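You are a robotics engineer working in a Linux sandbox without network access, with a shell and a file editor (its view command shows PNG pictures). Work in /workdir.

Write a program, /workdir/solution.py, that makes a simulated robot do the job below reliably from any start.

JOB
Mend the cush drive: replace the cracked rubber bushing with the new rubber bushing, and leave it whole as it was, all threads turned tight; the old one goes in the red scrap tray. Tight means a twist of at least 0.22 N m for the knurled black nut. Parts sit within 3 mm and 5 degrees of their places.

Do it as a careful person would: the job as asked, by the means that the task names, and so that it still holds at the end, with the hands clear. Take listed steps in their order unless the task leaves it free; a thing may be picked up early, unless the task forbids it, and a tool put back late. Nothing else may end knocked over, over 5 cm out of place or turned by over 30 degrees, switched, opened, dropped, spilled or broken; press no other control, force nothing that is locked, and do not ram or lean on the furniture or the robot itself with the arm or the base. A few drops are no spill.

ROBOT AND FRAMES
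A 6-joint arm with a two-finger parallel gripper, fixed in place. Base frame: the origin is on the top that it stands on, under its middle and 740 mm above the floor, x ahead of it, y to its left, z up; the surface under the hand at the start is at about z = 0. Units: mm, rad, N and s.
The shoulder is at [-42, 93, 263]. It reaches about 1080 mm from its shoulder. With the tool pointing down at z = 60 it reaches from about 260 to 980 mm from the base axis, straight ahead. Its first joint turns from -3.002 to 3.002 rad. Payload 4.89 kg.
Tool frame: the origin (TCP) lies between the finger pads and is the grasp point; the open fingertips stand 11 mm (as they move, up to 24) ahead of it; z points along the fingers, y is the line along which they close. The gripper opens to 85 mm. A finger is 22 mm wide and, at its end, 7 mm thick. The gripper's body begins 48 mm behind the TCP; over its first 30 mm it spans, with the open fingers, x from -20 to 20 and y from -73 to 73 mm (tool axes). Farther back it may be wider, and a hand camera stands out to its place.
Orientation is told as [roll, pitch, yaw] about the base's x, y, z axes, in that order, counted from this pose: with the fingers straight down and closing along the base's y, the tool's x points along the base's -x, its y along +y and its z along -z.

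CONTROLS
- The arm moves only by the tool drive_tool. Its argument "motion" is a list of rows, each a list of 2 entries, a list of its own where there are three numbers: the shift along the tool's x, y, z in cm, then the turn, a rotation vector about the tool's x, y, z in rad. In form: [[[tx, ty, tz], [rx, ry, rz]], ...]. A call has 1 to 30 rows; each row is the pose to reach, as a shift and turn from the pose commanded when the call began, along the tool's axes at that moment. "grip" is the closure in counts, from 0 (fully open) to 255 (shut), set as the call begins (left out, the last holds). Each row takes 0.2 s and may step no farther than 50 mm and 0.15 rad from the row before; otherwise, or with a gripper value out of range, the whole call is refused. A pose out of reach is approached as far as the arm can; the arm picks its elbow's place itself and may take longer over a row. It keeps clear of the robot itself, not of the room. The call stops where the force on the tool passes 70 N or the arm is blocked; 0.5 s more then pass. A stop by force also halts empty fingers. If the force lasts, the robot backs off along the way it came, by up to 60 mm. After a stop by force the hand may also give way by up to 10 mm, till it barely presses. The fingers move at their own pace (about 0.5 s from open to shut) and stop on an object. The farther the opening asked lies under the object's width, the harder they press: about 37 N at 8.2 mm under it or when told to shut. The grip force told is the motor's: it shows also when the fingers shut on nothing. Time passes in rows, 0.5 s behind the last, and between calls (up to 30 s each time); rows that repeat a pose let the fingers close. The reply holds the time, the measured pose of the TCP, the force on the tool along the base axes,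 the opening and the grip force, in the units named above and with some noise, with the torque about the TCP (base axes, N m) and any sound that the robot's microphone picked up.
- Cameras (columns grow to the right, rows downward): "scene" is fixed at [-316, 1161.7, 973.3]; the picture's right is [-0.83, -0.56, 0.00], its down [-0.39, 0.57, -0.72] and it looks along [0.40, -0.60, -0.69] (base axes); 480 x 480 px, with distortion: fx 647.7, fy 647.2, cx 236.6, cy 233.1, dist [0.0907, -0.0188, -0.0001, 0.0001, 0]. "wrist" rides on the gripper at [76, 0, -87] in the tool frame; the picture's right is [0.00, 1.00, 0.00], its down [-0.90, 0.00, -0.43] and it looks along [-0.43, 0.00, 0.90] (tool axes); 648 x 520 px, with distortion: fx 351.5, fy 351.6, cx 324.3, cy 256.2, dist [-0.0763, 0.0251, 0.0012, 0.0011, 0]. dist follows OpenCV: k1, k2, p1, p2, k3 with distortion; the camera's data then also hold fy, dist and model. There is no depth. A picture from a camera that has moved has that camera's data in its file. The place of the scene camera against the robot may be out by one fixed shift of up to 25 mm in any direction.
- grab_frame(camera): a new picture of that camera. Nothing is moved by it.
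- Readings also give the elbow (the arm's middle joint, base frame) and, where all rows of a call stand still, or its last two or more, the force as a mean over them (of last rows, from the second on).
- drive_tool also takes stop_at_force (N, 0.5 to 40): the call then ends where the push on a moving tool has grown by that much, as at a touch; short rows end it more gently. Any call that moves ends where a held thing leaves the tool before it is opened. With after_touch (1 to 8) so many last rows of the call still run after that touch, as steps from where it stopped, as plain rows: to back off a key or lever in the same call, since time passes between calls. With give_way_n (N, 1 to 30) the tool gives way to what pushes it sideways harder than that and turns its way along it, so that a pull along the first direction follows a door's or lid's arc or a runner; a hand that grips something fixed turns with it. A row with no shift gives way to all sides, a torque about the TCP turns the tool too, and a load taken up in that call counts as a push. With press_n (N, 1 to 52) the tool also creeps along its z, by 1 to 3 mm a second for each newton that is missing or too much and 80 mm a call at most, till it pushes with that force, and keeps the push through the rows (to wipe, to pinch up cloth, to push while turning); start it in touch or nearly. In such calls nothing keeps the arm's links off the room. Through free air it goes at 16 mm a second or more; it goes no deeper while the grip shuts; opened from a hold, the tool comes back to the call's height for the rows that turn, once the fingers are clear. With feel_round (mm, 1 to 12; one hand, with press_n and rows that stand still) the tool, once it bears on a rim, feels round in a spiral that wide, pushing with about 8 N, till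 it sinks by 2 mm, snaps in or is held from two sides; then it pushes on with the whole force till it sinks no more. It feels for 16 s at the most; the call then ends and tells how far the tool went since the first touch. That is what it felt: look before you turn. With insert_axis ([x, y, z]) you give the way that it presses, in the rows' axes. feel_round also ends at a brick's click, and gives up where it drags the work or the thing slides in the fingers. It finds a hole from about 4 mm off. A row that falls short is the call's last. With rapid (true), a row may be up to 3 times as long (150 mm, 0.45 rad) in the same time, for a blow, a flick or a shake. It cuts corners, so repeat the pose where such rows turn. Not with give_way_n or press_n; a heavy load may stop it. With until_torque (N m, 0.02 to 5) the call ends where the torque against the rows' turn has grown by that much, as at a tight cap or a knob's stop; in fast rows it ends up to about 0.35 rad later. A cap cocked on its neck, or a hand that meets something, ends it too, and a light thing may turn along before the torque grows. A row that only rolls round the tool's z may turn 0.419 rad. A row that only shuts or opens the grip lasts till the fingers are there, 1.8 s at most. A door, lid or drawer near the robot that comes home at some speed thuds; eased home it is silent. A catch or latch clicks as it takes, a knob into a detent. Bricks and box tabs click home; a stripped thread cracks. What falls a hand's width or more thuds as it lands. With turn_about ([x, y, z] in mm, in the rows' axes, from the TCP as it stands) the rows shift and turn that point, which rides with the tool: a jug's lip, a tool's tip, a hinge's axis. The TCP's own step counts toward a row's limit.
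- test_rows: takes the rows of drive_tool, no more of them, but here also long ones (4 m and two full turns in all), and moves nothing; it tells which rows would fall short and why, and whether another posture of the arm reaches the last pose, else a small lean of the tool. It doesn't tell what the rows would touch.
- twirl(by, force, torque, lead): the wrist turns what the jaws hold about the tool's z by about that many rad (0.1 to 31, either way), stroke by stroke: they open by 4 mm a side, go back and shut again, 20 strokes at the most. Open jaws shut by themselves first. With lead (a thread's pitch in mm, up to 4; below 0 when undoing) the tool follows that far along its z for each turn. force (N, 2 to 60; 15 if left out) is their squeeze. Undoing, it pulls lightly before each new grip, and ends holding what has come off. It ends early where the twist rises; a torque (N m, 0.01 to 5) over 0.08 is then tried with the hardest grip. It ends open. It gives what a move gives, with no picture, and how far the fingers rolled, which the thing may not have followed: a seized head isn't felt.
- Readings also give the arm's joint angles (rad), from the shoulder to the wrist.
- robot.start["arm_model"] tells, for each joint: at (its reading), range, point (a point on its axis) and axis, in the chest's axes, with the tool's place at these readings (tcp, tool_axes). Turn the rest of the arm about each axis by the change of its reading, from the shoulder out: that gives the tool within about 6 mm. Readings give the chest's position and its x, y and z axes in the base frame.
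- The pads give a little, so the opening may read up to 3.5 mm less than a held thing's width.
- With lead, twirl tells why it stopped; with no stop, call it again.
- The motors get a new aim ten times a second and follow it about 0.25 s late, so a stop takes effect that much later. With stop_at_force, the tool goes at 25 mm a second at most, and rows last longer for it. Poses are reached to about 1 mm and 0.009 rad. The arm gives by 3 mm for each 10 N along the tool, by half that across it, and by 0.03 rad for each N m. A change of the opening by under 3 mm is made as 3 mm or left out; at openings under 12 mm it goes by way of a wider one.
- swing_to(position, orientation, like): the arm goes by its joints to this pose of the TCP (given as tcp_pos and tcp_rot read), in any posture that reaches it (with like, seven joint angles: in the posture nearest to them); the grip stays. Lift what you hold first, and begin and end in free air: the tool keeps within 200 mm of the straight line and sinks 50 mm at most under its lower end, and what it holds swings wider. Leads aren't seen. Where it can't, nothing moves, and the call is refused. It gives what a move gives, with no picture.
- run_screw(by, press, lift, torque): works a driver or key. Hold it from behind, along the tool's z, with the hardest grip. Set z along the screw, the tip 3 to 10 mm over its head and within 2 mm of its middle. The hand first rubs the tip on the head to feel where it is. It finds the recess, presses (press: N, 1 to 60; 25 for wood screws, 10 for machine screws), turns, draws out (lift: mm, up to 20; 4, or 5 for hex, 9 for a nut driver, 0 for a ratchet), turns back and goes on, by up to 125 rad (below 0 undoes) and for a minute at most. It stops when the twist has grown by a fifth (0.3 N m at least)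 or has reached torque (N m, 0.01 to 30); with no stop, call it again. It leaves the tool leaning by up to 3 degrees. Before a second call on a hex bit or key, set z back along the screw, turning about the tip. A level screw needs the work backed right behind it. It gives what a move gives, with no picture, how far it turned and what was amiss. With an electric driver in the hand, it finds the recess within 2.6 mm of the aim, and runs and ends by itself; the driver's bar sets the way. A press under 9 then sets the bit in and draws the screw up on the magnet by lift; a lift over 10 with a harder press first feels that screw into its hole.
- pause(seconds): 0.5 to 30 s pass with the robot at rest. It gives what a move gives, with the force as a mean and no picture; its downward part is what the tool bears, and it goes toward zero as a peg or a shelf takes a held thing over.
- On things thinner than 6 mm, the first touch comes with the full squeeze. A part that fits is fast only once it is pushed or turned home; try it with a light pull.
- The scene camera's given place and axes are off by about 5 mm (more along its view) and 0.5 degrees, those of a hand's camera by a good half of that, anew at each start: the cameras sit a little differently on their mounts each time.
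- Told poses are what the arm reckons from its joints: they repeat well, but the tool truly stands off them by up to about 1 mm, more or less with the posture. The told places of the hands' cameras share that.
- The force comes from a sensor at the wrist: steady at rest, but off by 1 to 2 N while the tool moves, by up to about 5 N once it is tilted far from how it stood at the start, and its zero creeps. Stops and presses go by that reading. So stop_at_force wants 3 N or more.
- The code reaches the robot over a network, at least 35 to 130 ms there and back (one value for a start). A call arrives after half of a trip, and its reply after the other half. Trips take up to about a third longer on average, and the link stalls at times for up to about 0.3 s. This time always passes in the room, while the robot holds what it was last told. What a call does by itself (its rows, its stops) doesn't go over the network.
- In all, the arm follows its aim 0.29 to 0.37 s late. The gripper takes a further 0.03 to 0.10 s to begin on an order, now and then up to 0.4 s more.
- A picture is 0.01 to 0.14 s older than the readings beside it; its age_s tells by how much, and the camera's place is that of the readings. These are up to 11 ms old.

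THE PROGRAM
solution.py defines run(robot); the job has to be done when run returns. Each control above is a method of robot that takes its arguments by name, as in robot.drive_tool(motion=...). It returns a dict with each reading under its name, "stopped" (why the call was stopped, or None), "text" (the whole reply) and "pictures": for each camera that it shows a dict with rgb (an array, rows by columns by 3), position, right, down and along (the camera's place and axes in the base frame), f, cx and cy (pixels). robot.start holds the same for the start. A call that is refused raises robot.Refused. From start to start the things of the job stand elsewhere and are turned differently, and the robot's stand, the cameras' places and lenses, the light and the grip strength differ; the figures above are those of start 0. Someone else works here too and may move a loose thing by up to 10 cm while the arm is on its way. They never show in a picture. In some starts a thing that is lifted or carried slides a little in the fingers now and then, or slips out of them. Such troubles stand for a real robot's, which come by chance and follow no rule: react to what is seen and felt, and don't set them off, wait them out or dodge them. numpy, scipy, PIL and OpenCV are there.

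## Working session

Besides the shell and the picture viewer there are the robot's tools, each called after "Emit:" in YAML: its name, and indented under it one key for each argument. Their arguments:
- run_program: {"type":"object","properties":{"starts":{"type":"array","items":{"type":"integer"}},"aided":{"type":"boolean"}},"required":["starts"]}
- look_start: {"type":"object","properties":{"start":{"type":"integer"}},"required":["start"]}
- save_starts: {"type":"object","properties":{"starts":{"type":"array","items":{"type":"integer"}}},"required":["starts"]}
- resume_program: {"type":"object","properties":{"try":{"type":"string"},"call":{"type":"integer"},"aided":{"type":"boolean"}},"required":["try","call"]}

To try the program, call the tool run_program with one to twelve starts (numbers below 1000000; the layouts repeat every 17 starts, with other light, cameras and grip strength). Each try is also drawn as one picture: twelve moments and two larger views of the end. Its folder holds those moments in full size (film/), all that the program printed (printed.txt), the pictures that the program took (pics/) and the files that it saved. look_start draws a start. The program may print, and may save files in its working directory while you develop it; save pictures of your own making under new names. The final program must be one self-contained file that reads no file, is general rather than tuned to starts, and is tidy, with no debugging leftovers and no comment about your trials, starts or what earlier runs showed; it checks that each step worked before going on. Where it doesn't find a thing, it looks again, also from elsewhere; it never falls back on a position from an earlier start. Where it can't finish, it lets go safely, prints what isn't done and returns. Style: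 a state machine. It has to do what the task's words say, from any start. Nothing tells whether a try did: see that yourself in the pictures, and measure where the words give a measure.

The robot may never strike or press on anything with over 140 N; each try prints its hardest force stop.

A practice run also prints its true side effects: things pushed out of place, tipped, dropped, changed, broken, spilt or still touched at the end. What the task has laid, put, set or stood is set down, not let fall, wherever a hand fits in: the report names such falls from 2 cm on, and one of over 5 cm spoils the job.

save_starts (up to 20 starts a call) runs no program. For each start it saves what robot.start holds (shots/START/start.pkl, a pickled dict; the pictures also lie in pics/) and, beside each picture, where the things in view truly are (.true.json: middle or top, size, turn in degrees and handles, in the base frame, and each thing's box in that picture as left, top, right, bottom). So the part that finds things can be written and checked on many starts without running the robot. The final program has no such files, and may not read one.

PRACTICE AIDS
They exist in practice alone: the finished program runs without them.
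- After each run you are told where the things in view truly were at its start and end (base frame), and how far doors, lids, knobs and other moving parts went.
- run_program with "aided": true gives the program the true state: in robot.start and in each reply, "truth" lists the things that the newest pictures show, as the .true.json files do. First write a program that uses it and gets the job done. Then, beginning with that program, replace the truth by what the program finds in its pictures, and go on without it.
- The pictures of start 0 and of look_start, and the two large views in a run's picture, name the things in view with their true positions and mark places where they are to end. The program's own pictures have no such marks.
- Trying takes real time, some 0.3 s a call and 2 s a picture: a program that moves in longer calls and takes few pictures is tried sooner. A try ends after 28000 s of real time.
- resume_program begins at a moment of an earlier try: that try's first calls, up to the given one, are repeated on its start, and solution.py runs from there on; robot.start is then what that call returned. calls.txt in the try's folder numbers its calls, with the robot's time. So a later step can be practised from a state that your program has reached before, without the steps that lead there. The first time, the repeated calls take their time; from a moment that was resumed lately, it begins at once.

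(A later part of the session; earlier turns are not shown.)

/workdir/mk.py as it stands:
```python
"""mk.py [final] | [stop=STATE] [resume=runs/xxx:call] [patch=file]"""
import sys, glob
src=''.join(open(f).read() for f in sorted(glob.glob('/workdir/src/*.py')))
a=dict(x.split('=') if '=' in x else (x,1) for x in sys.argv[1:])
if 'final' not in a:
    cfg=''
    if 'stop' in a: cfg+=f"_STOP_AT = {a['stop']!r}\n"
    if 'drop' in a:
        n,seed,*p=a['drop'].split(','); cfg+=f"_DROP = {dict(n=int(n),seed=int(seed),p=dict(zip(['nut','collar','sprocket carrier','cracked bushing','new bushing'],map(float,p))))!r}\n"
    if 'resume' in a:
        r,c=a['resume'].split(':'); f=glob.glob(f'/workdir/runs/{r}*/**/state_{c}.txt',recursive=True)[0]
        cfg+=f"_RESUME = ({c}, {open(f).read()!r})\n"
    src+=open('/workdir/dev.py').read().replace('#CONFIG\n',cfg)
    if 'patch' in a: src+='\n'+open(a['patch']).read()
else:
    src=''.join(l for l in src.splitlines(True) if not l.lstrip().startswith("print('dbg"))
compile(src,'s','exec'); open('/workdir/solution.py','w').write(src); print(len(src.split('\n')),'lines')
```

```bash
cd /workdir && sed -n 1,420p src/e_job.py
```

```text
# ---------------------------------------------------------------------------------------------------- the job

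class Place(Enum):
    HOME = 'home in the drive'
    PERCHED = 'on its seat, but not home'
    BENCH = 'on the bench'
    TRAY = 'in the scrap tray'
    ASTRAY = 'wherever it has fallen'
    HAND = 'in the hand'
    LOST = 'out of sight'


class State(Enum):
    FIND_DRIVE = auto()
    TRUE_CAMERA = auto()
    SURVEY = auto()
    NEXT_MOVE = auto()
    FIND_CRACKED = auto()
    FIND_TRAY = auto()
    SEARCH = auto()
    UNSCREW = auto()
    TAKE_OUT = auto()
    PICK_UP = auto()
    FISH_OUT = auto()
    TAKE_LEANING = auto()
    TAKE_BY_THE_PINS = auto()
    TAKE_ASLANT = auto()
    TIP_OVER = auto()
    PARK = auto()
    SCRAP = auto()
    FIT = auto()
    START_THREAD = auto()
    TIGHTEN = auto()
    REVIEW = auto()
    RECOVER = auto()
    GIVE_UP = auto()
    DONE = auto()


@dataclass(eq=False)
class Part:
    name: str
    shape: Shape
    place: Place = Place.HOME
    xy: np.ndarray = None      # where it was last seen or let go
    foot: float = 0.0
    yaw: float = 0.0
    stance: Stance = Stance.UPRIGHT
    tries: int = 0


class Job:
    MOST_TRIES = 24            # reviews and mishaps, for each part

    def __init__(self, robot):
        self.robot = robot
        self.arm = Arm(robot)
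        self.nut = Part('nut', NUT)
        self.collar = Part('collar', COLLAR)
        self.carrier = Part('sprocket carrier', CARRIER)
        self.cracked = Part('cracked bushing', BUSHING)
        self.new = Part('new bushing', BUSHING, Place.LOST)
        self.parts = [self.nut, self.collar, self.carrier, self.cracked, self.new]
        self.moves = [(self.nut, Place.BENCH), (self.collar, Place.BENCH), (self.carrier, Place.BENCH),
                      (self.cracked, Place.TRAY), (self.new, Place.HOME), (self.carrier, Place.HOME),
                      (self.collar, Place.HOME), (self.nut, Place.HOME)]
        self.lookout = self.axle = self.drive_yaw = self.pocket = self.tray = self.bench = None
        self.views = []            # from the last look round the drive
        self.views_before = []     # the same from before the present move
        self.snags = []            # places where a finger met something during the present move
        self.misses = []           # places where its part was fished for in vain
        self.leaning = None        # the carrier's top and axis, if it has fallen and doesn't stand on its pins
        self.leaning_views = []
        self.hang = 0.0            # how far the held part's foot is under the TCP
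        self.held_yaw = 0.0        # the held part's yaw less the tool's
        self.tipping = None        # for a part to be tipped over: its middle in the tool's axes, and the last lean
        self.nut_is_tight = False

    def run(self, state=State.FIND_DRIVE):
        while state is not State.DONE:
            try:
                state = getattr(self, state.name.lower())()
            except (Trouble, self.robot.Refused) as trouble:
                print(f'{state.name} ({self.part.name}): {trouble}')
                self.part.tries += 1
                if state is State.GIVE_UP:
                    state = State.DONE
                elif self.bench is None or self.part.tries > self.MOST_TRIES + 4:
                    state = State.GIVE_UP
                else:
                    state = State.RECOVER

    # Choosing ways, places and yaws

    @property
    def part(self):
        return self.moves[0][0]

    @property
    def goal(self):
        return self.moves[0][1]

    @property
    def seat(self):
        return self.pocket if self.part.shape is BUSHING else self.axle

    @property
    def others_on_the_bench(self):
        return [part for part in self.parts if part.place is Place.BENCH and part is not self.part]

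    @property
    def held_foot(self):
        return self.arm.position[2] - self.hang

    def carry(self, xy, foot, yaw):
        """Takes the held part to a place, no higher over the drive and the bench than it has to be."""
        arm, part = self.arm, self.part
        corners = [arm.aim[:2], xy]
        start, end = distance(corners, self.axle)
        between_pins = part is self.carrier and min(start, end) < 5 and part.stance is Stance.UPRIGHT
        if between_pins:
            side = direction(corners[int(end > start)] - self.axle)
            corners.insert(1, self.axle + 60 * heading(side + wrap(self.drive_yaw - side, QUARTER)))
        line = spaced(corners, 3)
        away = distance(line, self.axle)
        feet = np.interp(away, *np.transpose(part.shape.way))
        if not between_pins and (away.min() < 38 or part.shape is not BUSHING or part.stance is not Stance.UPRIGHT):
            feet = np.maximum(feet, np.interp(away - part.shape.radius, (33, 48), (AXLE_TOP + 9, 0)))
        if end < start:
            arm.rise_to(feet[0] + self.hang)
            arm.turn_to(xy, yaw)
        arm.follow([arm.aim, *at_height(line, feet + self.hang), at_height(xy, foot + self.hang)])
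        arm.turn_to(xy, yaw)

    def free_spot(self, opening, poses, z=FINGERTIPS, shift=0.0):
        """A place on the bench for the present part, and a yaw at which the hand has room there in some poses.

        The best place is left to the carrier. That goes to the left or right of the drive, where the hand can lean.
        """
        arm, places = self.arm, self.bench.places
        handy = np.where(arm.reaches_easily(places), 0, -np.inf)
        beyond = (places - self.axle) @ heading(direction(self.axle - arm.pivot))
        handy_for_carrier = handy - 100 * (abs(beyond) > 0.6 * distance(places, self.axle))
        taken = [(part.xy, part.shape.radius + 5) for part in self.others_on_the_bench]
        taken += [(xy, 10) for xy in self.snags]
        if self.part is self.carrier:
            spots = self.bench.good_spots(CARRIER.radius, handy_for_carrier, taken)
        else:
            if self.cracked.place is Place.HOME and self.carrier.place is Place.HOME:
                taken.append((self.bench.good_spots(CARRIER.radius, handy_for_carrier, taken)[0], CARRIER.radius + 5))
            spots = self.bench.good_spots(28, handy, taken)
        choices = [(spot, *self.roomiest(spot, arm.yaw + EVERY_WAY, opening, poses, z, shift)) for spot in spots]
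        return min(choices, key=lambda choice: max(choice[2], 0.3))[:2]

    def in_range(self, xy, yaws, margin=0.15):
        return abs(self.arm.wrist_for(xy, yaws)) < self.arm.wrist_range - margin

    def easiest(self, xy, yaws):
        """Of several yaws, the one within the wrist's range that takes the least turning."""
        return yaws[np.argmin(abs(self.arm.wrist_for(xy, yaws) - self.arm.wrist) - 10 * self.in_range(xy, yaws))]

    def posts(self, z):
        """The round things that a hand with its TCP at this height may meet, as xy, radius and top."""
        posts = [(self.axle, 15, AXLE_TOP)] + [(xy, 4, z) for xy in self.snags]
        posts += [(part.xy, part.shape.radius, part.shape.height) for part in self.others_on_the_bench]
        if z < POCKET_RIM:
            posts += [(self.axle, HUB_RADIUS, POCKET_RIM), (self.axle, CARRIER.radius, CARRIER.seat + BOLT_HEIGHT)]
        elif self.part.shape is BUSHING:
            posts += [(xy, BUSHING.radius, BUSHING.seat + BUSHING.height)
                      for xy in bolt_places(self.axle, self.drive_yaw) if distance(xy, self.pocket) > 1]
        return posts

    def crowding(self, xy, z, yaws, opening, lean, shift):
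        """For each yaw, how near the hand and the arm come to other things at a part: each touch counts for 1."""
        arm = self.arm
        tcps = at_height(xy + (shift + PINCH * np.sin(lean)) * heading(yaws), z)
        middles, radii = arm.outline(tcps, yaws, lean, opening)
        places, heights = middles[..., :2], middles[..., 2]
        gaps = [np.maximum(distance(places, post) - radius, heights - top) for post, radius, top in self.posts(z)]
        gaps.append(np.maximum(abs(inset(self.tray, places) - 4) - 4, heights - TRAY_HEIGHT))
        gaps += self.bench.gaps(middles, xy, self.part.shape.radius)
        wrists = places[:, -3]
        may_lean = arm.reaches_easily(wrists) & (distance(wrists, self.axle) < self.bench.OPEN_TO)
        feasible = self.in_range(xy, yaws, 0.15 + lean ** 2 / 2) & (may_lean | (abs(lean) < 0.1))
        return np.exp((radii - np.min(gaps, 0)) / 4).sum(1) + 1e9 * ~feasible

    def roomiest(self, xy, yaws, opening, poses=((0, 0),), z=FINGERTIPS, shift=0.0):
        """Of several yaws for the hand at a part, the easiest among the least crowded, and its crowding.

        A pose that the hand has to take there is a turn from that yaw and a lean.
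        """
        crowding = sum(self.crowding(xy, z, yaws + turn, opening, lean, shift) for turn, lean in poses)
        return self.easiest(xy, yaws[crowding < 1.1 * crowding.min() + 0.01]), crowding.min()

    def seat_yaw(self):
        """The tool's yaw for taking the present part out of the drive or putting it in."""
        part = self.part
        if part.shape is BUSHING:
            return direction(self.axle - self.pocket)
        if part is self.carrier:
            if part.place is Place.HAND:
                return self.drive_yaw - self.held_yaw
            return self.easiest(self.axle, part.yaw + QUARTER * np.arange(4))
        return self.arm.yaw_for(self.axle, -STROKE / 2) if part is self.nut else self.arm.yaw

    def pick_yaw(self, xy):
        """The tool's yaw for taking the present part from the bench, and the crowding there."""
        yaws = self.arm.yaw + EVERY_WAY
        if self.part is self.carrier:
            turns = QUARTER * np.arange(4)
            yaws = self.part.yaw + turns[self.in_range(self.axle, self.drive_yaw + turns)]
        return self.roomiest(xy, yaws, self.part.shape.opening, z=self.part.shape.grip)

    # Looking

    def look_from(self, xy, z, yaw):
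        with suppress(Trouble):
            self.arm.go(xy, z, yaw)
        return self.arm.look()

    def look_round(self):
        self.arm.rise_to(OVER_THE_DRIVE)
        self.arm.open_to(85)
        return [self.look_from(self.lookout, z, self.arm.yaw_for(self.lookout, wrist)) for z, wrist in LOOKOUTS]

    def look_farther(self):
        """Yields views of the bench from all round the drive, and takes them into its map."""
        views = list(self.views)
        for angle in EVERY_WAY[::4]:
            xy = self.arm.within_reach(self.axle + 220 * heading(angle))
            for _ in range(2):
                yaw = self.easiest(xy, self.arm.yaw + np.array([QUARTER, -QUARTER]))
                views.append(self.look_from(xy, LOOKOUT_HEIGHT, yaw))
            self.bench = Bench(self.axle, views)
            yield from views[-2:]

    def take_stock(self, views):
        self.views, self.bench = views, Bench(self.axle, views)
        self.tray = find_tray(views, self.axle, 450)

    def sightings(self, view, part, centre, reach):
        """Yields the places where a view shows the part on the bench, the nearest to the centre first."""
        carrier = part is self.carrier
        places = sprocket_places(view, centre, reach, 0, 3, 0.3) if carrier else blobs(view, part.shape, centre, reach)
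        others = [other for other in self.others_on_the_bench if other is not part]
        for xy in sorted(places, key=lambda place: distance(place, centre)):
            if not self.arm.reaches(xy) or not carrier and distance(xy, self.axle) < DRIVE_RADIUS + 30:
                continue
            if carrier:
                xy, yaw = carrier_pose(view, xy, 0) or (xy, np.nan)
                yield Sighting(xy, yaw=part.yaw + wrap(yaw - part.yaw, QUARTER))
            elif amid_wood(view, xy, part.shape.radius) and all(distance(xy, other.xy) > other.shape.radius
                                                                for other in others):
                yield from filter(None, [make_out(view, part.shape, xy)])

    def inspect(self, xy):
        """Looks closely at the bench for the present part, and follows it till it shows right under the hand."""
        arm, part = self.arm, self.part
        for _ in range(4):
            yaw, _ = self.pick_yaw(xy)
            arm.go(xy, part.shape.height + (135 if part is self.carrier else 85), yaw)
            seen = next(self.sightings(arm.look(), part, xy, 125), None)
            if seen is None:
                break
            moved, xy = distance(seen.xy, xy), seen.xy
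            if not np.isnan(seen.yaw):
                known = part.stance is seen.stance is Stance.LYING
                part.yaw += wrap(seen.yaw - part.yaw, part.shape.lookalike if known else TURN)
                part.xy, part.foot, part.stance = xy, 0.0, seen.stance
                if moved < 10:
                    part.place = Place.BENCH
                    return True
        return False

    def look_into(self, xy):
        """Whether the present part really is near xy, as seen from high above first. Notes how it stands."""
        arm, part = self.arm, self.part
        above = arm.within_reach(xy)
        if part is not self.carrier:
            view = self.look_from(above, LOOKOUT_HEIGHT, arm.yaw)
            return any(self.inspect(seen.xy) for seen in self.sightings(view, part, xy, 40))
        views = [self.look_from(above, LOOKOUT_HEIGHT, arm.yaw_for(above, wrist)) for wrist in (-2.1, 0, 2.1)]
        axes = np.vstack([[0, 0, 1], at_height(0.7 * heading(self.drive_yaw + QUARTER * np.arange(4)), 0.7)])
        guesses = [(at_height(xy, z) + 40 * axis, axis) for z in (10, 50, 95) for axis in axes]
        for stance in Stance.LYING, Stance.INVERTED:
            self.leaning = fit_leaning(views, guesses, stance)
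            if self.leaning:
                top, axis = self.leaning
                if stance is Stance.LYING and axis[2] > np.cos(0.08) and top[2] < CARRIER.height + 8:
                    return self.inspect(top[:2])
                part.place, part.xy, part.stance, self.leaning_views = Place.ASTRAY, top[:2], stance, views
                return True
        return False

    def look_again_at_the_carrier(self):
        self.leaning_views.append(self.arm.look())
        self.leaning = fit_leaning(self.leaning_views, [self.leaning], self.carrier.stance)
        if self.leaning is None:
            raise Trouble('it has been moved')
        return self.leaning

    def likelihood(self, places):
        """How much a sign of the present part counts at places: more at its last one, and less after each miss."""
        fetchable = self.arm.reaches(places) & (self.bench.lookup(self.bench.from_edge, places) > -15)
        misses = sum(distance(places, xy) < 20 for xy in self.misses)
        return fetchable * (1 + 0.25 * ramp(distance(places, self.part.xy), 50, 30)) * (1 - misses ** 2 / 12)

    def locate(self):
        """Works out from the last look round where the present part is."""
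        part, shape = self.part, self.part.shape
        foot = on_seat(self.views, shape, self.seat)
        if foot is not None:
            home = foot < shape.seat + 2.5 and (part is not self.nut or self.nut_is_tight)
            part.place, part.xy, part.foot = Place.HOME if home else Place.PERCHED, self.seat, foot
            part.stance = Stance.UPRIGHT
            return
        part.place = Place.LOST
        if part is self.carrier:
            return
        body = np.concatenate([[*self.seat, shape.seat + z] + shape.radius * OUTWARD for z in (0, shape.height)])
        for view, before in zip(self.views, self.views_before):
            view.compare(before, *(('brown', body) if part is self.cracked else ('plain', body[:1])))
        middle = find_stray(self.views, self.axle, self.likelihood)
        if middle is None:
            return
        xy, z = middle[:2], middle[2]
        away, in_tray = distance(xy, self.axle), inset(self.tray, xy) > 5
        if part is self.cracked or in_tray or away < PLATE_RADIUS or not self.inspect(xy):
            part.place, part.xy, part.stance = Place.TRAY if in_tray else Place.ASTRAY, xy, Stance.LYING
            part.foot = z - 14 if z > POCKET_RIM else 0.0

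    # Handling

    def hover(self, yaw):
        """Brings the open fingers to just above the present part."""
        part, arm = self.part, self.arm
        arm.move(at_height(part.xy, part.foot + part.shape.height + FINGERTIPS + 6), turn=wrap(yaw - arm.yaw))

    def grasp(self):
        """Lowers the open fingers round the present part and shuts them."""
        part, shape, arm = self.part, self.part.shape, self.arm
        z = part.foot + shape.grip
        if shape is BUSHING and part.place is not Place.BENCH:
            z = max(z, POCKET_RIM + FINGERTIPS + 1)
        self.reach_down(z, 2.5)
        if not arm.shut_on(shape.width):
            raise Trouble('the fingers missed it')
        self.hang, self.held_yaw = arm.position[2] - part.foot, part.yaw - arm.yaw

    def reach_down(self, z, slack):
        if self.arm.feel(self.arm.position[2] - z, 7) and self.arm.position[2] > z + slack:
            self.note_snags()
            raise Trouble('the fingers met something on their way down')

    def note_snags(self):
        arm = self.arm
        self.snags += list(arm.position[:2] + heading(arm.yaw + QUARTER) * [[1], [-1]] * (arm.width / 2 + 4))

    def shut_on_anyhow(self):
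        """Shuts the fingers on the present part, and works out from their opening how it lies between them."""
        arm, part = self.arm, self.part
        if not arm.shut_on(28, give_or_take=17):
            self.misses.append(part.xy)
            raise Trouble('the fingers missed it')
        across = QUARTER * (abs(arm.width - part.shape.height) < abs(arm.width - part.shape.width))
        self.held_yaw = across + np.pi * (np.cos(part.yaw - arm.yaw - across) < 0)
        self.hang = max(arm.position[2] - part.foot, FINGERTIPS) + 6
        return not across

    def lift_out(self, rise, force):
        if self.arm.feel(-rise, force):
            raise Trouble('it sticks')
        self.part.place = Place.HAND

    def let_go(self, spread=12, way=(0, 0, 45)):
        """Opens the fingers, and takes them clear of the part."""
        arm, part = self.arm, self.part
        part.place, part.xy, part.yaw = Place.LOST, arm.position[:2], arm.yaw + self.held_yaw
        arm.open_to(arm.width + spread)
        arm.move(arm.position + way, lean=arm.lean)

    def set_down(self, xy, yaw, floor):
        """Lowers the held part till it stands, and lets go."""
        self.carry(xy, floor + 45, yaw)
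        if not self.arm.feel(66, 4, gently=27) or self.held_foot > floor + 20:
            self.snags.append(xy)
            raise Trouble('it did not come to stand where it should')
        self.let_go()

    def pull_test(self):
        """Whether the thread holds the nut against a light pull."""
        self.arm.roll(0, hold=2)
        resting = self.arm.force[2]
        self.arm.roll(0, 2.0, hold=3)
        holds = self.arm.force[2] < resting - 2.0
        self.arm.roll(0, -2.0)
        return holds

    def regrip(self, wrist, lightly=False):
        """Lets go of the nut on the axle and takes it again with the wrist at this angle."""
        self.arm.open_to(NUT.opening, roll=wrist - self.arm.wrist)
        if not self.arm.shut_on(NUT.width, lightly=lightly):
            raise Trouble('the fingers missed it')

    def peak_twist(self):
        """Turns the nut on by small steps in the full grip, till the twist is high enough. Gives the highest felt."""
        self.regrip(min(self.arm.wrist, 0.0))
        peak = 0.0
        for _ in range(20):
            self.arm.roll(0.04, hold=2)
            peak = max(peak, self.arm.reply['torque'][2])
            if peak >= TIGHTEN_TO:
                break
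        return peak

    def line_up_carrier(self):
        """The turn that brings the held carrier's pins over the bushings."""
        arm = self.arm
```

```bash
cd /workdir && sed -n 421,820p src/e_job.py; cat src/z_tail.py; cat dev.py
```

```text
        _, bolts = find_bolts(arm.look(), arm.position[:2], self.held_foot)
        sides = [bolts[index] - bolts[(index + 1) % 4] for index in bolts if (index + 1) % 4 in bolts]
        if not sides:
            return 0.0
        turn = np.mean([wrap(self.drive_yaw - direction(side), QUARTER) for side in sides])
        print('dbg line up', len(sides), round(turn, 3))
        return turn if abs(turn) > 0.02 else 0.0

    # The states

    def find_drive(self):
        """Goes above what looks like the sprocket. If nothing does, the hand feels its way to other viewpoints."""
        arm = self.arm
        home, bearing = arm.position[:2], direction(arm.position[:2] - arm.pivot)
        vantages = [home] + [arm.pivot + 480 * heading(bearing + side) for side in (0, 0.7, -0.7)]
        for vantage in [None] + vantages:
            if vantage is None:
                views = [View(self.robot.start['pictures']['scene'])]
            else:
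                arm.rise_to(500)
                arm.move(at_height(vantage, 500), stop_at_force=8)
                views = [arm.look(), View(self.robot.grab_frame(camera='scene')['pictures']['scene'])]
            guesses = [xy for view in views for xy in sprocket_places(view, (0, 0), 900, CARRIER.seat, 5)]
            for guess in filter(arm.reaches, guesses):
                view = self.look_from(guess, LOOKOUT_HEIGHT, arm.yaw)
                for xy in sprocket_places(view, guess, 60, CARRIER.seat, 2):
                    pose = carrier_pose(view, xy, CARRIER.seat)
                    if pose:
                        self.axle, self.drive_yaw = pose
                        return State.TRUE_CAMERA
        raise Trouble('the drive was not found')

    def true_camera(self):
        """Finds the drive's exact place, and the camera's on the hand, from views of the bolts from all sides."""
        arm = self.arm
        self.lookout = self.axle
        self.views = self.look_round()
        views = list(self.views)
        for wrist in (None, -1.0, 1.0, 2.8):
            if wrist is not None:
                views.append(self.look_from(self.lookout, 250, arm.yaw_for(self.lookout, wrist)))
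            for _ in range(2):
                sightings = []
                for view in views:
                    view.remount(arm.camera_error)
                    for xy in sprocket_places(view, self.axle, 20, CARRIER.seat, 2)[:1]:
                        for bolt in find_bolts(view, xy, CARRIER.seat)[1].values():
                            index = distance(bolt_places(xy, self.drive_yaw), bolt[:2]).argmin()
                            sightings.append((view, index, view.project(bolt)))
                arm.camera_error, self.axle, self.drive_yaw, miss = fit_camera(sightings, self.axle, self.drive_yaw)
            if len(sightings) >= 14 and miss < 0.7:
                return State.SURVEY
        raise Trouble('the pictures of the drive do not agree with each other')

    def survey(self):
        """Maps the bench, and notes where the parts are."""
        self.take_stock([view.remount(self.arm.camera_error) for view in self.views])
        self.views_before = self.views
        for part in self.parts:
            part.xy, part.foot, part.yaw = self.axle, part.shape.seat, self.drive_yaw
        seen = [sighting.xy for view in self.views for sighting in self.sightings(view, self.new, self.axle, 400)]
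        if seen:
            self.new.place, self.new.xy = Place.BENCH, max(seen, key=lambda xy: np.sum(distance(seen, xy) < 6))
        return State.NEXT_MOVE

    def next_move(self):
        """Strikes off the present move if it is done, and else picks its next step from where the part is."""
        part = self.part
        if part.place is self.goal:
            if len(self.moves) == 1:
                print('The cush drive is mended.')
                return State.DONE
            self.moves.pop(0)
            self.views_before, self.snags, self.misses = self.views, [], []
            return State.NEXT_MOVE
        if part.place is Place.HAND and self.tipping:
            return State.TIP_OVER
        if part.place is Place.HAND:
            return {Place.BENCH: State.PARK, Place.TRAY: State.SCRAP, Place.HOME: State.FIT}[self.goal]
        if part.tries > self.MOST_TRIES:
            return State.GIVE_UP
        if part is self.cracked and self.pocket is None:
            return State.FIND_CRACKED
        if part is self.cracked and self.tray is None:
            return State.FIND_TRAY
        if part.place in (Place.HOME, Place.PERCHED):
            return State.UNSCREW if part is self.nut else State.TAKE_OUT
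        if part.place is Place.ASTRAY and part is self.carrier:
            return State.TAKE_BY_THE_PINS if part.stance is Stance.INVERTED else State.TAKE_LEANING
        if part.place in (Place.ASTRAY, Place.TRAY):
            return State.FISH_OUT
        return State.PICK_UP if part.place is Place.BENCH else State.SEARCH

    def find_cracked(self):
        """Picks out the bushing whose rubber has gone brown."""
        pockets = bolt_places(self.axle, self.drive_yaw)
        views = self.views
        for margin in 0.2, 0.08:
            warmth = [np.median([face_tone(view, BUSHING, at_height(xy, BUSHING.seat))[0] for view in views])
                      for xy in pockets]
            print('dbg warmth', np.round(warmth, 2).tolist())
            second, first = np.sort(warmth)[-2:]
            if first > second + margin:
                self.pocket = self.cracked.xy = pockets[np.argmax(warmth)]
                return State.NEXT_MOVE
            views = [self.look_from(self.axle, 190, self.drive_yaw + turn) for turn in QUARTER * np.arange(4)]
        print('None of the bushings looks cracked.')
        return State.GIVE_UP

    def find_tray(self):
        for view in self.look_farther():
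            self.tray = find_tray([view], self.axle, 600)
            if self.tray is not None:
                return State.NEXT_MOVE
        print('The scrap tray is nowhere to be seen.')
        return State.GIVE_UP

    def search(self):
        """Looks closely at all that might be the part: near its last place first, and then farther out."""
        part, ruled_out = self.part, []
        for view in chain(self.views, self.look_farther()):
            for seen in self.sightings(view, part, part.xy, 600):
                if all(distance(seen.xy, xy) > 30 for xy in ruled_out):
                    if self.look_into(seen.xy):
                        return State.NEXT_MOVE
                    ruled_out.append(seen.xy)
        part.tries += self.MOST_TRIES // 2
        raise Trouble('it is nowhere to be seen within reach')

    def unscrew(self):
        arm, nut = self.arm, self.nut
        arm.open_to(NUT.opening)
        arm.go(self.axle, OVER_THE_DRIVE, arm.yaw_for(self.axle, STROKE / 2))
        self.hover(arm.yaw)
        self.grasp()
        self.nut_is_tight = False
        for stroke in range(15):
            if stroke:
                self.regrip(STROKE / 2)
            arm.roll(-STROKE, PITCH * STROKE / TURN)
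            nut.foot += PITCH * STROKE / TURN
            if nut.foot > NUT.seat + 8.5 and not self.pull_test():
                self.lift_out(AXLE_TOP + 4 - self.held_foot, 12)
                return State.NEXT_MOVE
        raise Trouble('it does not come off')

    def take_out(self):
        arm, part = self.arm, self.part
        if part is self.carrier and part.place is Place.PERCHED:
            poses = filter(None, (carrier_pose(view, self.axle, part.foot) for view in self.views))
            part.yaw += next((wrap(yaw - part.yaw, QUARTER) for _, yaw in poses), 0.0)
        arm.open_to(part.shape.opening - 2 * (part.shape is BUSHING))
        arm.go(self.seat, OVER_THE_DRIVE, self.seat_yaw())
        self.hover(arm.yaw)
        self.grasp()
        self.lift_out(part.shape.entry + 4 - part.foot, 40)
        return State.NEXT_MOVE

    def pick_up(self):
        arm, part = self.arm, self.part
        arm.open_to(part.shape.opening + 2)
        if not self.inspect(part.xy):
            raise Trouble('it is not where it was')
        if part.stance is not Stance.UPRIGHT:
            return State.TAKE_ASLANT
        if part is not self.carrier and self.pick_yaw(part.xy)[1] > CRAMPED:
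            return State.FISH_OUT
        self.hover(arm.yaw + wrap(part.yaw - arm.yaw, QUARTER) * (part is self.carrier))
        foot, share = match_edges(arm.look(), part.shape, at_height(part.xy, 0), 6)
        print('dbg hover', round(share, 2), foot[:2] - part.xy)
        if share < 0.3 or distance(foot[:2], part.xy) > 3:
            raise Trouble('it has been moved')
        self.grasp()
        part.place = Place.HAND
        return State.NEXT_MOVE

    def fish_out(self):
        """Takes a part however it lies, leaning the hand if need be."""
        arm, part = self.arm, self.part
        opening, z = 2 * part.shape.radius + 20, part.foot + FINGERTIPS
        ways = []
        for lean, shift in product((0, 0.25, -0.25, 0.5, -0.5), (0, 4, -4, 8, -8)):
            yaw, crowding = self.roomiest(part.xy, EVERY_WAY, opening, [(0, lean)], z, shift)
            ways.append((crowding + (4 * lean) ** 2 + shift ** 2 / 32, yaw, lean, shift))
        _, yaw, lean, shift = min(ways)
        print('dbg fish', np.round(min(ways), 2).tolist())
        xy = part.xy + (shift + PINCH * np.sin(lean)) * heading(yaw)
        arm.open_to(opening)
        arm.go(xy, OVER_THE_DRIVE, yaw)
        arm.move(arm.aim, lean=lean)
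        if arm.feel(arm.position[2] - z + 10, 6, gently=26):
            arm.roll(0, 3.5)
        self.note_snags()
        self.shut_on_anyhow()
        if z < POCKET_RIM and distance(part.xy, self.axle) < HUB_RADIUS + part.shape.radius + 6:
            arm.feel(12, 12, way=unit(at_height(unit(part.xy - self.axle), 0.3)))
        self.lift_out(60 if lean else 30, 15)
        return self.by_way_of_the_bench()

    def take_leaning(self):
        """Takes the carrier by its hub from where it leans, with the hand leaning likewise."""
        arm, (hub, axis) = self.arm, self.leaning
        yaws = EVERY_WAY[(abs(heading(EVERY_WAY + QUARTER) @ axis[:2]) < 0.4) & (heading(EVERY_WAY) @ axis[:2] > -0.25)]
        banks, wrists = abs(heading(yaws + QUARTER) @ axis[:2]), abs(arm.wrist_for(hub + 200 * axis, yaws))
        yaw = yaws[np.argmin(banks + 3 * np.maximum(wrists - 2, 0))]
        arm.open_to(CARRIER.opening - 2)
        arm.go(hub[:2] + 90 * axis[:2], max(OVER_THE_DRIVE, hub[2] + 100), yaw)
        for back in 90, 55, 32:
            along, across = heading(yaw + np.array([0, QUARTER])) @ axis[:2]
            arm.move(hub + back * axis, lean=np.arctan2(along, axis[2]), bank=-np.arcsin(across),
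                     turn=wrap(yaw - arm.yaw))
            if back > 32:
                hub, axis = self.look_again_at_the_carrier()
        arm.feel(32 + CARRIER.height - CARRIER.grip, 4, gently=12, way=-axis)
        if not arm.shut_on(CARRIER.width):
            raise Trouble('the fingers missed it')
        self.hang = CARRIER.grip + 3
        arm.feel(20, 25, way=axis)
        self.lift_out(max(CARRIER.way[0][1] + self.hang - arm.position[2], 20), 25)
        arm.move(arm.aim)
        return self.by_way_of_the_bench()

    def take_by_the_pins(self):
        """Takes the inverted carrier by two pins: aslant if there is room, and else straight, just to move it."""
        arm, (top, axis) = self.arm, self.leaning
        arm.open_to(85)
        arm.go(top[:2] + 60 * axis[:2], top[2] + 140, arm.yaw)
        top, axis = self.look_again_at_the_carrier()
        frame = pins_frame(self.leaning_views, top, axis)
        ways = []
        for turn, (first, last) in product(QUARTER * np.arange(4), (CARRIER_LEANS, (0, 0))):
            tcp = top + frame.apply(at_height(-33 * heading(turn), -2))
            bank, lean, yaw = (frame * Rotation.from_euler('yz', [first, turn])).as_euler('xyz')
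            _, crowding = self.roomiest(tcp[:2], np.array([yaw]), 85, [(0, lean)], tcp[2], -PINCH * np.sin(lean))
            ways.append((crowding + 3 * (first == 0) + 10 * bank ** 2, bank, lean, yaw, last, *tcp))
        _, bank, lean, yaw, last, *tcp = min(ways)
        print('dbg pins', np.round(sorted(ways), 2).tolist())
        arm.go((tcp + 70 * axis)[:2], max(OVER_THE_DRIVE, tcp[2] + 70), yaw)
        arm.move(tcp + 70 * axis, lean=lean, bank=bank, turn=wrap(yaw - arm.yaw))
        if arm.feel(86, 5, gently=26, way=-axis):
            arm.feel(7, 20, way=axis)
        if not arm.shut_on(PIN_SPAN):
            raise Trouble('the fingers missed it')
        self.hang, self.tipping = 108, ((top - CARRIER.height / 2 * axis - arm.position) @ arm.axes, last)
        self.lift_out(90, 25)
        return State.NEXT_MOVE

    def by_way_of_the_bench(self):
        """Has a part that sits anyhow in the fingers set down first, if it is to be fitted."""
        if self.goal is Place.HOME:
            self.moves.insert(0, (self.part, Place.BENCH))
        return State.NEXT_MOVE

    def take_aslant(self):
        """Takes a part that is not upright with the hand leaning. If that won't do, it is laid down handier first."""
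        arm, part, shape = self.arm, self.part, self.part.shape
        lying, opening = part.stance is Stance.LYING, shape.opening + 4
        yaws = part.yaw + (np.array([0] if shape is NUT else [0, np.pi]) if lying else EVERY_WAY)
        yaw, crowding = self.roomiest(part.xy, yaws, opening, [(0, TAKING_LEAN)])
        print('dbg take', round(crowding, 2))
        if crowding > CRAMPED:
            return State.FISH_OUT
        middle = at_height(part.xy, shape.radius if lying else shape.height / 2)
        tcp = middle - PINCH * tool_axes(0, TAKING_LEAN, yaw)[:, 2]
        tcp[2] = max(tcp[2], FINGERTIPS + 3)
        arm.open_to(opening)
        arm.go(part.xy, 150, yaw)
        arm.move(tcp + [0, 0, 90], lean=TAKING_LEAN)
        self.reach_down(tcp[2], 6)
        if self.shut_on_anyhow():
            self.tipping = (middle - arm.position) @ arm.axes, TAKING_LEAN + (1.16 if lying else 1.52)
        self.lift_out(45, 15)
        return self.by_way_of_the_bench()

    def tip_over(self):
        """Sets the held part down with the hand leaning the other way, which turns it towards upright."""
        arm, part, (middle, lean) = self.arm, self.part, self.tipping
        lying, topples = part.stance is Stance.LYING, part is self.carrier and lean > 0
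        arm.move(arm.position + [0, 0, 20])
        if topples:
            spot, yaw = self.free_spot(85, [(0, lean)], z=60, shift=60)
            spot = spot - 45 * heading(yaw)
        elif part is self.carrier:
            spot, yaw = self.free_spot(85, [(0, 0), (0, CARRIER_LEANS[0])], z=38, shift=-22)
        else:
            spot, yaw = self.free_spot(arm.width + 24, [(0, lean)] + [(0, TAKING_LEAN)] * (not lying))
        print('dbg leave', round(self.roomiest(spot, np.array([yaw]), arm.width + 24, [(0, lean)])[1], 2), 'wrist', round(arm.wrist_for(spot, yaw), 1))
        self.carry(spot, 66, yaw)
        arm.move(at_height(spot, 100) - tool_axes(0, lean, yaw) @ middle, lean=lean)
        if not arm.feel(100, 5, gently=30) or (arm.position + arm.axes @ middle)[2] > part.shape.radius + 17:
            self.snags.append(spot)
            raise Trouble('it did not come down to the bench')
        part.stance, self.held_yaw = Stance.UPRIGHT if lying else Stance.LYING, 0.0
        self.let_go(spread=16, way=at_height(100 * heading(yaw), -25) if topples else (0, 0, 45))
        self.withdraw()
        return State.REVIEW

    def park(self):
        """Sets the held part down; a lying one in such a way that it can be taken aslant."""
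        lying = self.part.stance is Stance.LYING and self.part is not self.carrier
        self.set_down(*self.free_spot(self.part.shape.opening, [(0, 0)] + [(self.held_yaw, TAKING_LEAN)] * lying), 0)
        return State.REVIEW

    def scrap(self):
        self.set_down(self.tray.mean(0), self.arm.yaw, 4)
        return State.REVIEW

    def fit(self):
        """Lowers the held part onto its seat. If it catches, it is twisted and then felt round under a light push."""
        arm, part, shape = self.arm, self.part, self.part.shape
        self.carry(self.seat, shape.entry + 9, self.seat_yaw())
        turn = self.line_up_carrier() if part is self.carrier else 0.0
        arm.move(at_height(self.seat, shape.entry + self.hang + 9), turn=turn)
        for remedy in (None, 'twist', 'twist', 'feel round'):
            if remedy == 'feel round':
                arm.roll(0, hold=2, press_n=12, feel_round=4)
            elif remedy == 'twist' and part is not self.carrier:
                angles = np.copysign([0, 0.15, 0.3, 0.45, 0.6, 0.45, 0.3, 0.15, 0], -arm.wrist)
                arm.drive([(np.zeros(3), [0, 0, angle]) for angle in angles], press_n=8)
            if self.held_foot > shape.home:
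                arm.feel(self.held_foot - shape.seat + 4, 10 if part is self.carrier else 5, gently=12)
            if self.held_foot < shape.home:
                break
        else:
            if part is not self.nut:
                raise Trouble('it does not go home')
        if part is self.nut:
            return State.START_THREAD
        self.let_go(spread=10)
        if shape is BUSHING:
            arm.open_to(0)
            arm.feel(arm.position[2] - (shape.seat + shape.height + FINGERTIPS - 6), 12, gently=12)
        return State.REVIEW

    def start_thread(self):
        """Turns the nut under a light push till the thread holds it."""
        arm = self.arm
        for attempt in range(3):
            if attempt:
                arm.roll(-STROKE, press_n=3)
            arm.roll(STROKE, press_n=5)
            arm.roll(0, 1.5)
            if self.pull_test():
                self.nut.place = Place.PERCHED
                return State.TIGHTEN
        raise Trouble('it does not take the thread')

    def tighten(self):
        """Runs the nut down in a grip that slips before it strains, and then draws it tight."""
        arm = self.arm
        arm.open_to(NUT.opening)
        arm.move(at_height(self.axle, NUT.seat + NUT.grip + 7))
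        for _ in range(12):
            self.regrip(-STROKE / 2, lightly=True)
            if arm.roll(STROKE, -PITCH * STROKE / TURN, until_torque=0.12) and self.peak_twist() > TIGHT + 0.06:
                self.nut_is_tight = True
                self.let_go()
                return State.REVIEW
        raise Trouble('it does not come tight')

    def review(self):
        self.part.tries += 1
        self.tipping = None
        self.take_stock(self.look_round())
        if self.seat is not None:
            self.locate()
        return State.NEXT_MOVE

    def withdraw(self):
        """Opens the fingers a little and rises till the hand is upright and clear of the drive."""
        arm = self.arm
        arm.open_to(arm.width + 8)
        with suppress(Trouble):
            arm.move(arm.position + [0, 0, 40], lean=arm.lean, bank=arm.bank)
        arm.move(at_height(arm.position[:2], max(arm.position[2], OVER_THE_DRIVE)))

    def recover(self):
        """Backs out. A part that is still in the hand and did not fit is set down, to be taken afresh."""
        arm, part = self.arm, self.part
        if not (arm.holding and part.place is Place.HAND):
            self.withdraw()
            return State.REVIEW
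        arm.feel(-40, 40)
        arm.move(arm.position + [0, 0, 20])
        return self.by_way_of_the_bench()

    def give_up(self):
        for part, goal in self.moves:
            print(f'Not done: the {part.name} was to be {goal.value}, and is {part.place.value}.')
        if self.arm.holding and self.part.place is Place.HAND:
            self.arm.feel(self.held_foot + 10, 5)
        self.withdraw()
        return State.DONE


def run(robot):
    Job(robot).run()


# ======== development wrapper ========
import json as _json, pickle as _pickle, base64 as _b64, zlib as _zlib, time as _time, traceback as _tb
np.set_printoptions(precision=1, suppress=True, linewidth=200)
_STOP_AT = None
_RESUME = None
_DROP = None
#CONFIG
_TRACE = open('trace.txt', 'w')
_print = print


def _trace(*a):
    _print(*a, file=_TRACE, flush=True)


def print(*a):
    _trace(*a)
    if str(a[0]).split(' ')[0] != 'dbg': _print(*a)


_NAMES = {'nut': 'knurled black nut', 'collar': 'axle collar', 'sprocket carrier': 'gold sprocket carrier',
          'cracked bushing': 'cracked rubber bushing', 'new bushing': 'new rubber bushing'}


class _Spy:
    def __init__(s, robot):
        s.r = robot; s.start = robot.start; s.Refused = robot.Refused; s.n = _RESUME[0] if _RESUME else 0
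        s.job = None; s.state = ''; s.last = robot.start; s.log = open('log.jsonl', 'w'); s.moves = open('moves.jsonl', 'w')
        s.rng = np.random.default_rng(int(np.asarray(robot.start['pictures']['wrist']['rgb'])[::40, ::40].sum()) + (_DROP or {}).get('seed', 0)) if robot.start.get('pictures') and 'wrist' in robot.start['pictures'] else np.random.default_rng(1)
        s.drop_in = None; s.drops = 0

    def raw(s, **kw):
        s.n += 1
        return s.r.drive_tool(**kw)

    def inject(s, kw):
        """Test rig for the recovery: lets the part fall somewhere on its way."""
        j = s.job
        if s.drop_in is None or not j.arm.holding or set(kw) != {'motion'}: return None
        P = np.array([[0, 0, 0]] + [m[0] for m in kw['motion']]) * 10
        D = np.cumsum(np.linalg.norm(np.diff(P, axis=0), axis=1))
        if D[-1] < s.drop_in:
            s.drop_in -= D[-1]; return None
        k = int(np.searchsorted(D, s.drop_in)); f = (D[k] - s.drop_in) / max(np.linalg.norm(P[k + 1] - P[k]), 1e-6)
        last = [((P[k + 1] * (1 - f) + P[k] * f) / 10).tolist(), kw['motion'][k][1]]
        r = s.raw(motion=kw['motion'][:k] + [last, last])
        near = distance(r['tcp_pos'][:2], j.axle) < 110
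        tilt = s.rng.uniform(0, 0.9) * (j.part is not j.carrier) * (r['tcp_pos'][2] > (170 if near else 70)) * (s.rng.random() < _DROP.get('tilt', .7))
        rows = [[[0, 0, 0], [0, float(a), 0]] for a in np.linspace(0, tilt, 8)[1:]]
        if tilt: s.raw(motion=rows)
        s.raw(motion=[[[0, 0, 0], [0, 0, 0]]] * 3, grip=closure(r['width'] + 8))
        if tilt: s.raw(motion=[[m[0], [0, -m[1][1], 0]] for m in rows])
        r = dict(s.raw(motion=[[[0, 0, 0], [0, 0, 0]]], grip=255)); r['stopped'] = 'rig'
        s.drop_in = None; s.drops += 1
        print(f"RIG dropped {j.part.name} at r{distance(r['tcp_pos'][:2], j.axle):.0f} foot{r['tcp_pos'][2] - j.hang:.0f} tilt{tilt:.2f}")
        return r

    def __getattr__(s, name):
        def call(**kw):
            r = s.inject(kw) if name == 'drive_tool' and _DROP else None
            if r is None:
                s.n += 1
                r = getattr(s.r, name)(**kw)
            j = s.job
            if name == 'grab_frame':
                T = r.get('truth', [])
                s.log.write(_json.dumps(dict(n=s.n, state=s.state, part=j.part.name, goal=j.goal.name, cam=kw['camera'],
                    tcp=list(s.last['tcp_pos']), rot=list(s.last['tcp_rot']), width=s.last['width'], err=list(j.arm.camera_error),
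                    off=list(j.arm.camera_offset), hang=j.hang, axle=None if j.axle is None else list(j.axle), yaw=j.drive_yaw,
                    pocket=None if j.pocket is None else list(j.pocket), moves=len(j.moves), truth=T), default=float) + '\n')
                s.log.flush()
                me = [t for t in T if t['name'] == _NAMES[j.part.name]]
                _trace(f'  {s.n} PIC', *[(t['centre'], t['yaw'], t['tilt']) for t in me])
            else:
                s.last = r
                s.moves.write(_json.dumps(dict(n=s.n, state=s.state, part=j.part.name, tcp=r['tcp_pos'], rot=r['tcp_rot'], w=r['width'], held=j.arm.holding,
                    truth={t['name']: [t['centre'], t['yaw'], t['tilt']] for t in r.get('truth', []) if 'centre' in t}), default=float) + '\n'); s.moves.flush()
                extra = [l[:230] for l in r['text'].split('\n') if not l.startswith(('chest', 'elbow', 'joint', 'clock', 'tcp_', 'contact_f', 'mean f', 'torque', 'width', 'finger_f', 'stopped in row', 'stops so far'))]
                st = r['stopped']
                st = '' if not st else 'TOUCH' if 'changed by as much' in st else 'TORQUE' if 'torque grew' in st else st
                o = {k: v for k, v in kw.items() if k != 'motion'}
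                _trace(f"  {s.n} t{r['clock']} {len(kw.get('motion', []))}r {o or ''} p{r['tcp_pos']} r{r['tcp_rot']} q{r['joint angles'][-1]:.1f} F{r.get('mean force', r['contact_force'])} T{r['torque'][2]} w{r['width']} {st} {extra or ''}".replace(', ', ','))
            return r
        return call


def run(robot):
    spy = _Spy(robot)
    if _RESUME:
        job = Job.__new__(Job); job.__dict__, armdict = _load(_RESUME[1]); state = State.NEXT_MOVE
        job.robot = spy; job.arm = Arm.__new__(Arm); job.arm.__dict__ = armdict; job.arm.robot = spy
        if 'tcp_pos' in robot.start: job.arm.reply = robot.start
        spy.last = job.arm.reply; spy.job = job
        job.take_stock(job.look_round()); job.views_before = job.views
    else:
        job = Job(spy); state = State.FIND_DRIVE
    spy.job = job
    for st in State:
        name = st.name.lower()
        if hasattr(job, name):
            def wrapped(f=getattr(job, name), st=st):
                p = job.part
                if st is State.NEXT_MOVE:
                    if not job.arm.holding: open(f'state_{spy.n}.txt', 'w').write(_dump(job))
                    _trace(f'-- {p.name} {p.place.name} {p.stance.name} {p.xy} foot {p.foot:.1f} yaw {np.degrees(p.yaw):.0f} goal {job.goal.name} tries {p.tries} (after call {spy.n})')
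                else:
                    spy.state = st.name
                    _trace(f'== {st.name} {p.name} (after call {spy.n})')
                    if _STOP_AT and st.name == _STOP_AT: return State.DONE
                    spy.drop_in = None
                    if _DROP and st.name in ('PARK', 'SCRAP', 'FIT') and spy.drops < _DROP['n'] and p.tries < 10 and spy.rng.random() < _DROP['p'].get(p.name, 0):
                        spy.drop_in = spy.rng.uniform(5, 230) + (100 if st.name == 'FIT' and p is not job.new else 0)
                t0 = _time.process_time()
                out = f()
                if _time.process_time() - t0 > 6: _trace('dbg cpu', round(_time.process_time() - t0, 1))
                if st is State.SURVEY:
                    _trace('axle', job.axle.round(2).tolist(), 'yaw', round(np.degrees(job.drive_yaw), 2), 'cam', job.arm.camera_error[:3], job.arm.camera_error[3:] * 1000, 'tray', None if job.tray is None else job.tray.mean(0), 'new', job.new.xy)
                return out
            setattr(job, name, wrapped)
    try:
        job.run(state)
    except Exception:
        print(_tb.format_exc())


def _dump(job):
    def enc(v):
        if isinstance(v, Part): return ('P', job.parts.index(v))
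        if isinstance(v, Place): return ('L', v.name)
        if isinstance(v, (list, tuple)): return ('l' if isinstance(v, list) else 't', [enc(x) for x in v])
        if isinstance(v, (View, Bench)): return ('v', None)
        return ('v', v)
    parts = [{k: (x.name if isinstance(x, Enum) else [NUT, COLLAR, CARRIER, BUSHING].index(x) if isinstance(x, Shape) else x) for k, x in p.__dict__.items()} for p in job.parts]
    d = {k: enc(v) for k, v in job.__dict__.items() if k not in ('robot', 'arm') and not callable(v)}
    arm = {k: v for k, v in job.arm.__dict__.items() if k != 'robot'}
    arm['reply'] = {k: v for k, v in arm['reply'].items() if k not in ('pictures', 'truth')}
    return _b64.b64encode(_zlib.compress(_pickle.dumps((parts, d, arm)))).decode()


def _load(text):
    parts, d, arm = _pickle.loads(_zlib.decompress(_b64.b64decode(text)))
    P = [Part(**{**p, 'shape': [NUT, COLLAR, CARRIER, BUSHING][p['shape']], 'place': Place[p['place']], 'stance': Stance[p['stance']]}) for p in parts]
    def dec(e):
        k, v = e
        if k == 'P': return P[v]
        if k == 'L': return Place[v]
        if k in 'lt': return (list if k == 'l' else tuple)(dec(x) for x in v)
        return v
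    return {k: dec(v) for k, v in d.items()}, arm
```

```bash
cd /workdir && cp -r src src_v4 && python3 mk.py patch=/tmp/p5.py && cat /tmp/p4.py && cat tr.sh
```

```text
1819 lines
# practice experiment: where do small parts end when they fall over the drive?
_N = [0]
_WAY = np.array([(4, 140), (36, 140), (46, 103), (90, 103)], float)
def _exp_fit(job):
    arm, part, rng = job.arm, job.part, job.arm.robot.rng
    x = direction(job.tray.mean(0) - job.axle); x += wrap(job.drive_yaw - x, QUARTER)
    k = int(rng.integers(0, 3)); side = x + QUARTER * k
    r = rng.choice([rng.uniform(9, 35), rng.uniform(58, 84)]); foot = 140 if r < 40 else 103
    xy = job.axle + r * heading(side)
    job.carry(job.axle, 146, side if k == 1 else job.easiest(job.axle, side + np.array([0, np.pi])))
    arm.move(at_height(xy, 146 + job.hang)); arm.move(at_height(xy, foot + job.hang))
    arm.open_to(arm.width + 8, rise=0); arm.roll(0, hold=4); part.place = Place.LOST; part.xy = xy
    job.withdraw(); job.robot.pause(seconds=4)
    _N[0] += 1; part.tries = 0; job.snags = []
    seen = None
    st = job.review()
    for l in open('log.jsonl').readlines()[-12:]:
        for t in _json.loads(l)['truth']:
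            if t['name'] == _NAMES[part.name] and _json.loads(l)['n'] > job.robot.n - 22: seen = t
    if seen is None:
        seen = next((t for t in job.robot.r.grab_frame(camera='scene').get('truth', []) if t['name'] == _NAMES[part.name]), None); job.robot.n += 1
    A = np.array([heading(x), heading(x + QUARTER)])
    out = None if seen is None else ((A @ (np.array(seen['centre'][:2]) - job.axle)).round().tolist(), seen['centre'][2], seen['tilt'])
    print('dbg EXP', part.name, 'side', 90 * k, 'r', round(r), out)
    if _N[0] >= 11: return State.DONE
    if seen is not None and (seen['centre'][2] < -20 or not arm.reaches(np.array(seen['centre'][:2]))): return _exp_lost(job)
    if part.place is Place.HOME: part.place = Place.PERCHED
    return st
def _exp_lost(job):
    print('dbg EXP gone', job.part.name)
    if job.part is job.nut: return State.DONE
    job.collar.place = Place.LOST; job.moves[:] = [(job.nut, Place.HOME)]; job.withdraw(); job.take_stock(job.look_round()); job.views_before = job.views
    return State.NEXT_MOVE
_init = Job.__init__
def _exp_init(job, robot):
    _init(job, robot); job.moves = [(job.nut, Place.BENCH), (job.collar, Place.BENCH), (job.collar, Place.HOME)]
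Job.__init__, Job.fit, Job.give_up, Job.MOST_TRIES = _exp_init, _exp_fit, _exp_lost, 11
#!/bin/bash
# tr.sh RUN [FROM]: the trace without the moves of reviews
awk "/${2:-==}/,0" runs/$1*/trace.txt | awk '/== REVIEW/{r=1} /^== [^R]|^--/{r=0} !(r && /^  [0-9]/)' | grep -v "dbg lying" | sed "s/stopped in row/row/; s/'stop_at_force'/'f'/" | cut -c1-${3:-170}
```

Emit:
run_program:
  starts: [37,8]
  aided: true

```text
start 37: the program ran to its end; ended at 1209 s after 790 calls; force stops 0; side effects: none; picture: runs/043_start37/film.png
truly, at the start (base frame, mm): new rubber bushing middle [398.0, -404.0, 16.0], turned 25.0 degrees; black rubber bushing middle [576.0, -315.0, 61.0], turned -45.0 degrees; black rubber bushing middle [492.0, -315.0, 61.0], turned -45.0 degrees; gold sprocket carrier middle [534.0, -315.0, 78.0], turned -45.0 degrees; axle collar middle [534.0, -315.0, 108.0], turned -45.0 degrees; knurled black nut middle [534.0, -315.0, 124.0], turned -45.0 degrees; cracked rubber bushing middle [534.0, -357.0, 61.0], turned -45.0 degrees; red scrap tray inside top [672.0, -474.0, 4.0], turned -45.0 degrees; blue brake shoes box middle [230.0, -308.0, 16.0], turned -43.0 degrees; leaflet middle [699.0, -62.0, 133.0], turned -61.0 degrees
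truly, at the end (base frame, mm): new rubber bushing middle [345.0, -423.0, 16.0], turned 88.0 degrees; black rubber bushing middle [576.0, -315.0, 61.0], turned -45.0 degrees; black rubber bushing middle [534.0, -273.0, 61.0], turned -45.0 degrees; black rubber bushing middle [492.0, -315.0, 61.0], turned -58.0 degrees; gold sprocket carrier middle [495.0, -231.0, 43.0], turned -125.0 degrees; axle collar middle [381.0, -250.0, 9.0], turned -60.0 degrees; knurled black nut middle [461.0, -170.0, 7.0], turned -45.0 degrees; cracked rubber bushing middle [534.0, -357.0, 61.0], turned -44.0 degrees; red scrap tray inside top [672.0, -474.0, 4.0], turned -45.0 degrees; leaflet middle [699.0, -62.0, 133.0], turned -61.0 degrees; red scrap tray middle [672.0, -474.0, 15.0], turned -45.0 degrees; blue brake shoes box middle [230.0, -308.0, 16.0], turned -43.0 degrees
PICK_UP (sprocket carrier): it has been moved
TIP_OVER (sprocket carrier): the part slipped out of the fingers

start 8: the program ran to its end; ended at 1099 s after 707 calls; force stops 0; side effects: none; picture: runs/043_start8/film.png
truly, at the start (base frame, mm): new rubber bushing middle [257.0, -360.0, 16.0], turned -82.0 degrees; black rubber bushing middle [463.0, -357.0, 61.0], turned 135.0 degrees; gold sprocket carrier middle [421.0, -357.0, 78.0], turned 135.0 degrees; axle collar middle [421.0, -357.0, 108.0], turned 135.0 degrees; knurled black nut middle [421.0, -357.0, 124.0], turned 135.0 degrees; red scrap tray inside top [283.0, -198.0, 4.0], turned 135.0 degrees; small yellow marked gear middle [414.0, -25.0, 9.0], turned 130.0 degrees
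truly, at the end (base frame, mm): new rubber bushing middle [257.0, -360.0, 16.0], turned -82.0 degrees; black rubber bushing middle [379.0, -357.0, 61.0], turned 135.0 degrees; black rubber bushing middle [421.0, -399.0, 61.0], turned 135.0 degrees; black rubber bushing middle [462.0, -358.0, 61.0], turned 135.0 degrees; gold sprocket carrier middle [453.0, -41.0, 26.0], turned 167.0 degrees; axle collar middle [426.0, -189.0, 9.0], turned 9.0 degrees; knurled black nut middle [529.0, -469.0, 7.0], turned -139.0 degrees; cracked rubber bushing middle [421.0, -315.0, 61.0], turned 135.0 degrees; red scrap tray inside top [283.0, -198.0, 4.0], turned 135.0 degrees; red scrap tray middle [283.0, -198.0, 15.0], turned 135.0 degrees; leaflet middle [139.0, -546.0, 133.0], turned 148.0 degrees
PARK (collar): the part slipped out of the fingers
FIT (sprocket carrier): the part slipped out of the fingers
PICK_UP (sprocket carrier): it has been moved
TAKE_BY_THE_PINS (sprocket carrier): the part slipped out of the fingers
TIP_OVER (sprocket carrier): the part slipped out of the fingers
TIP_OVER (sprocket carrier): the part slipped out of the fingers
TAKE_BY_THE_PINS (sprocket carrier): the part slipped out of the fingers
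Not done: the sprocket carrier was to be home in the drive, and is out of sight.
```

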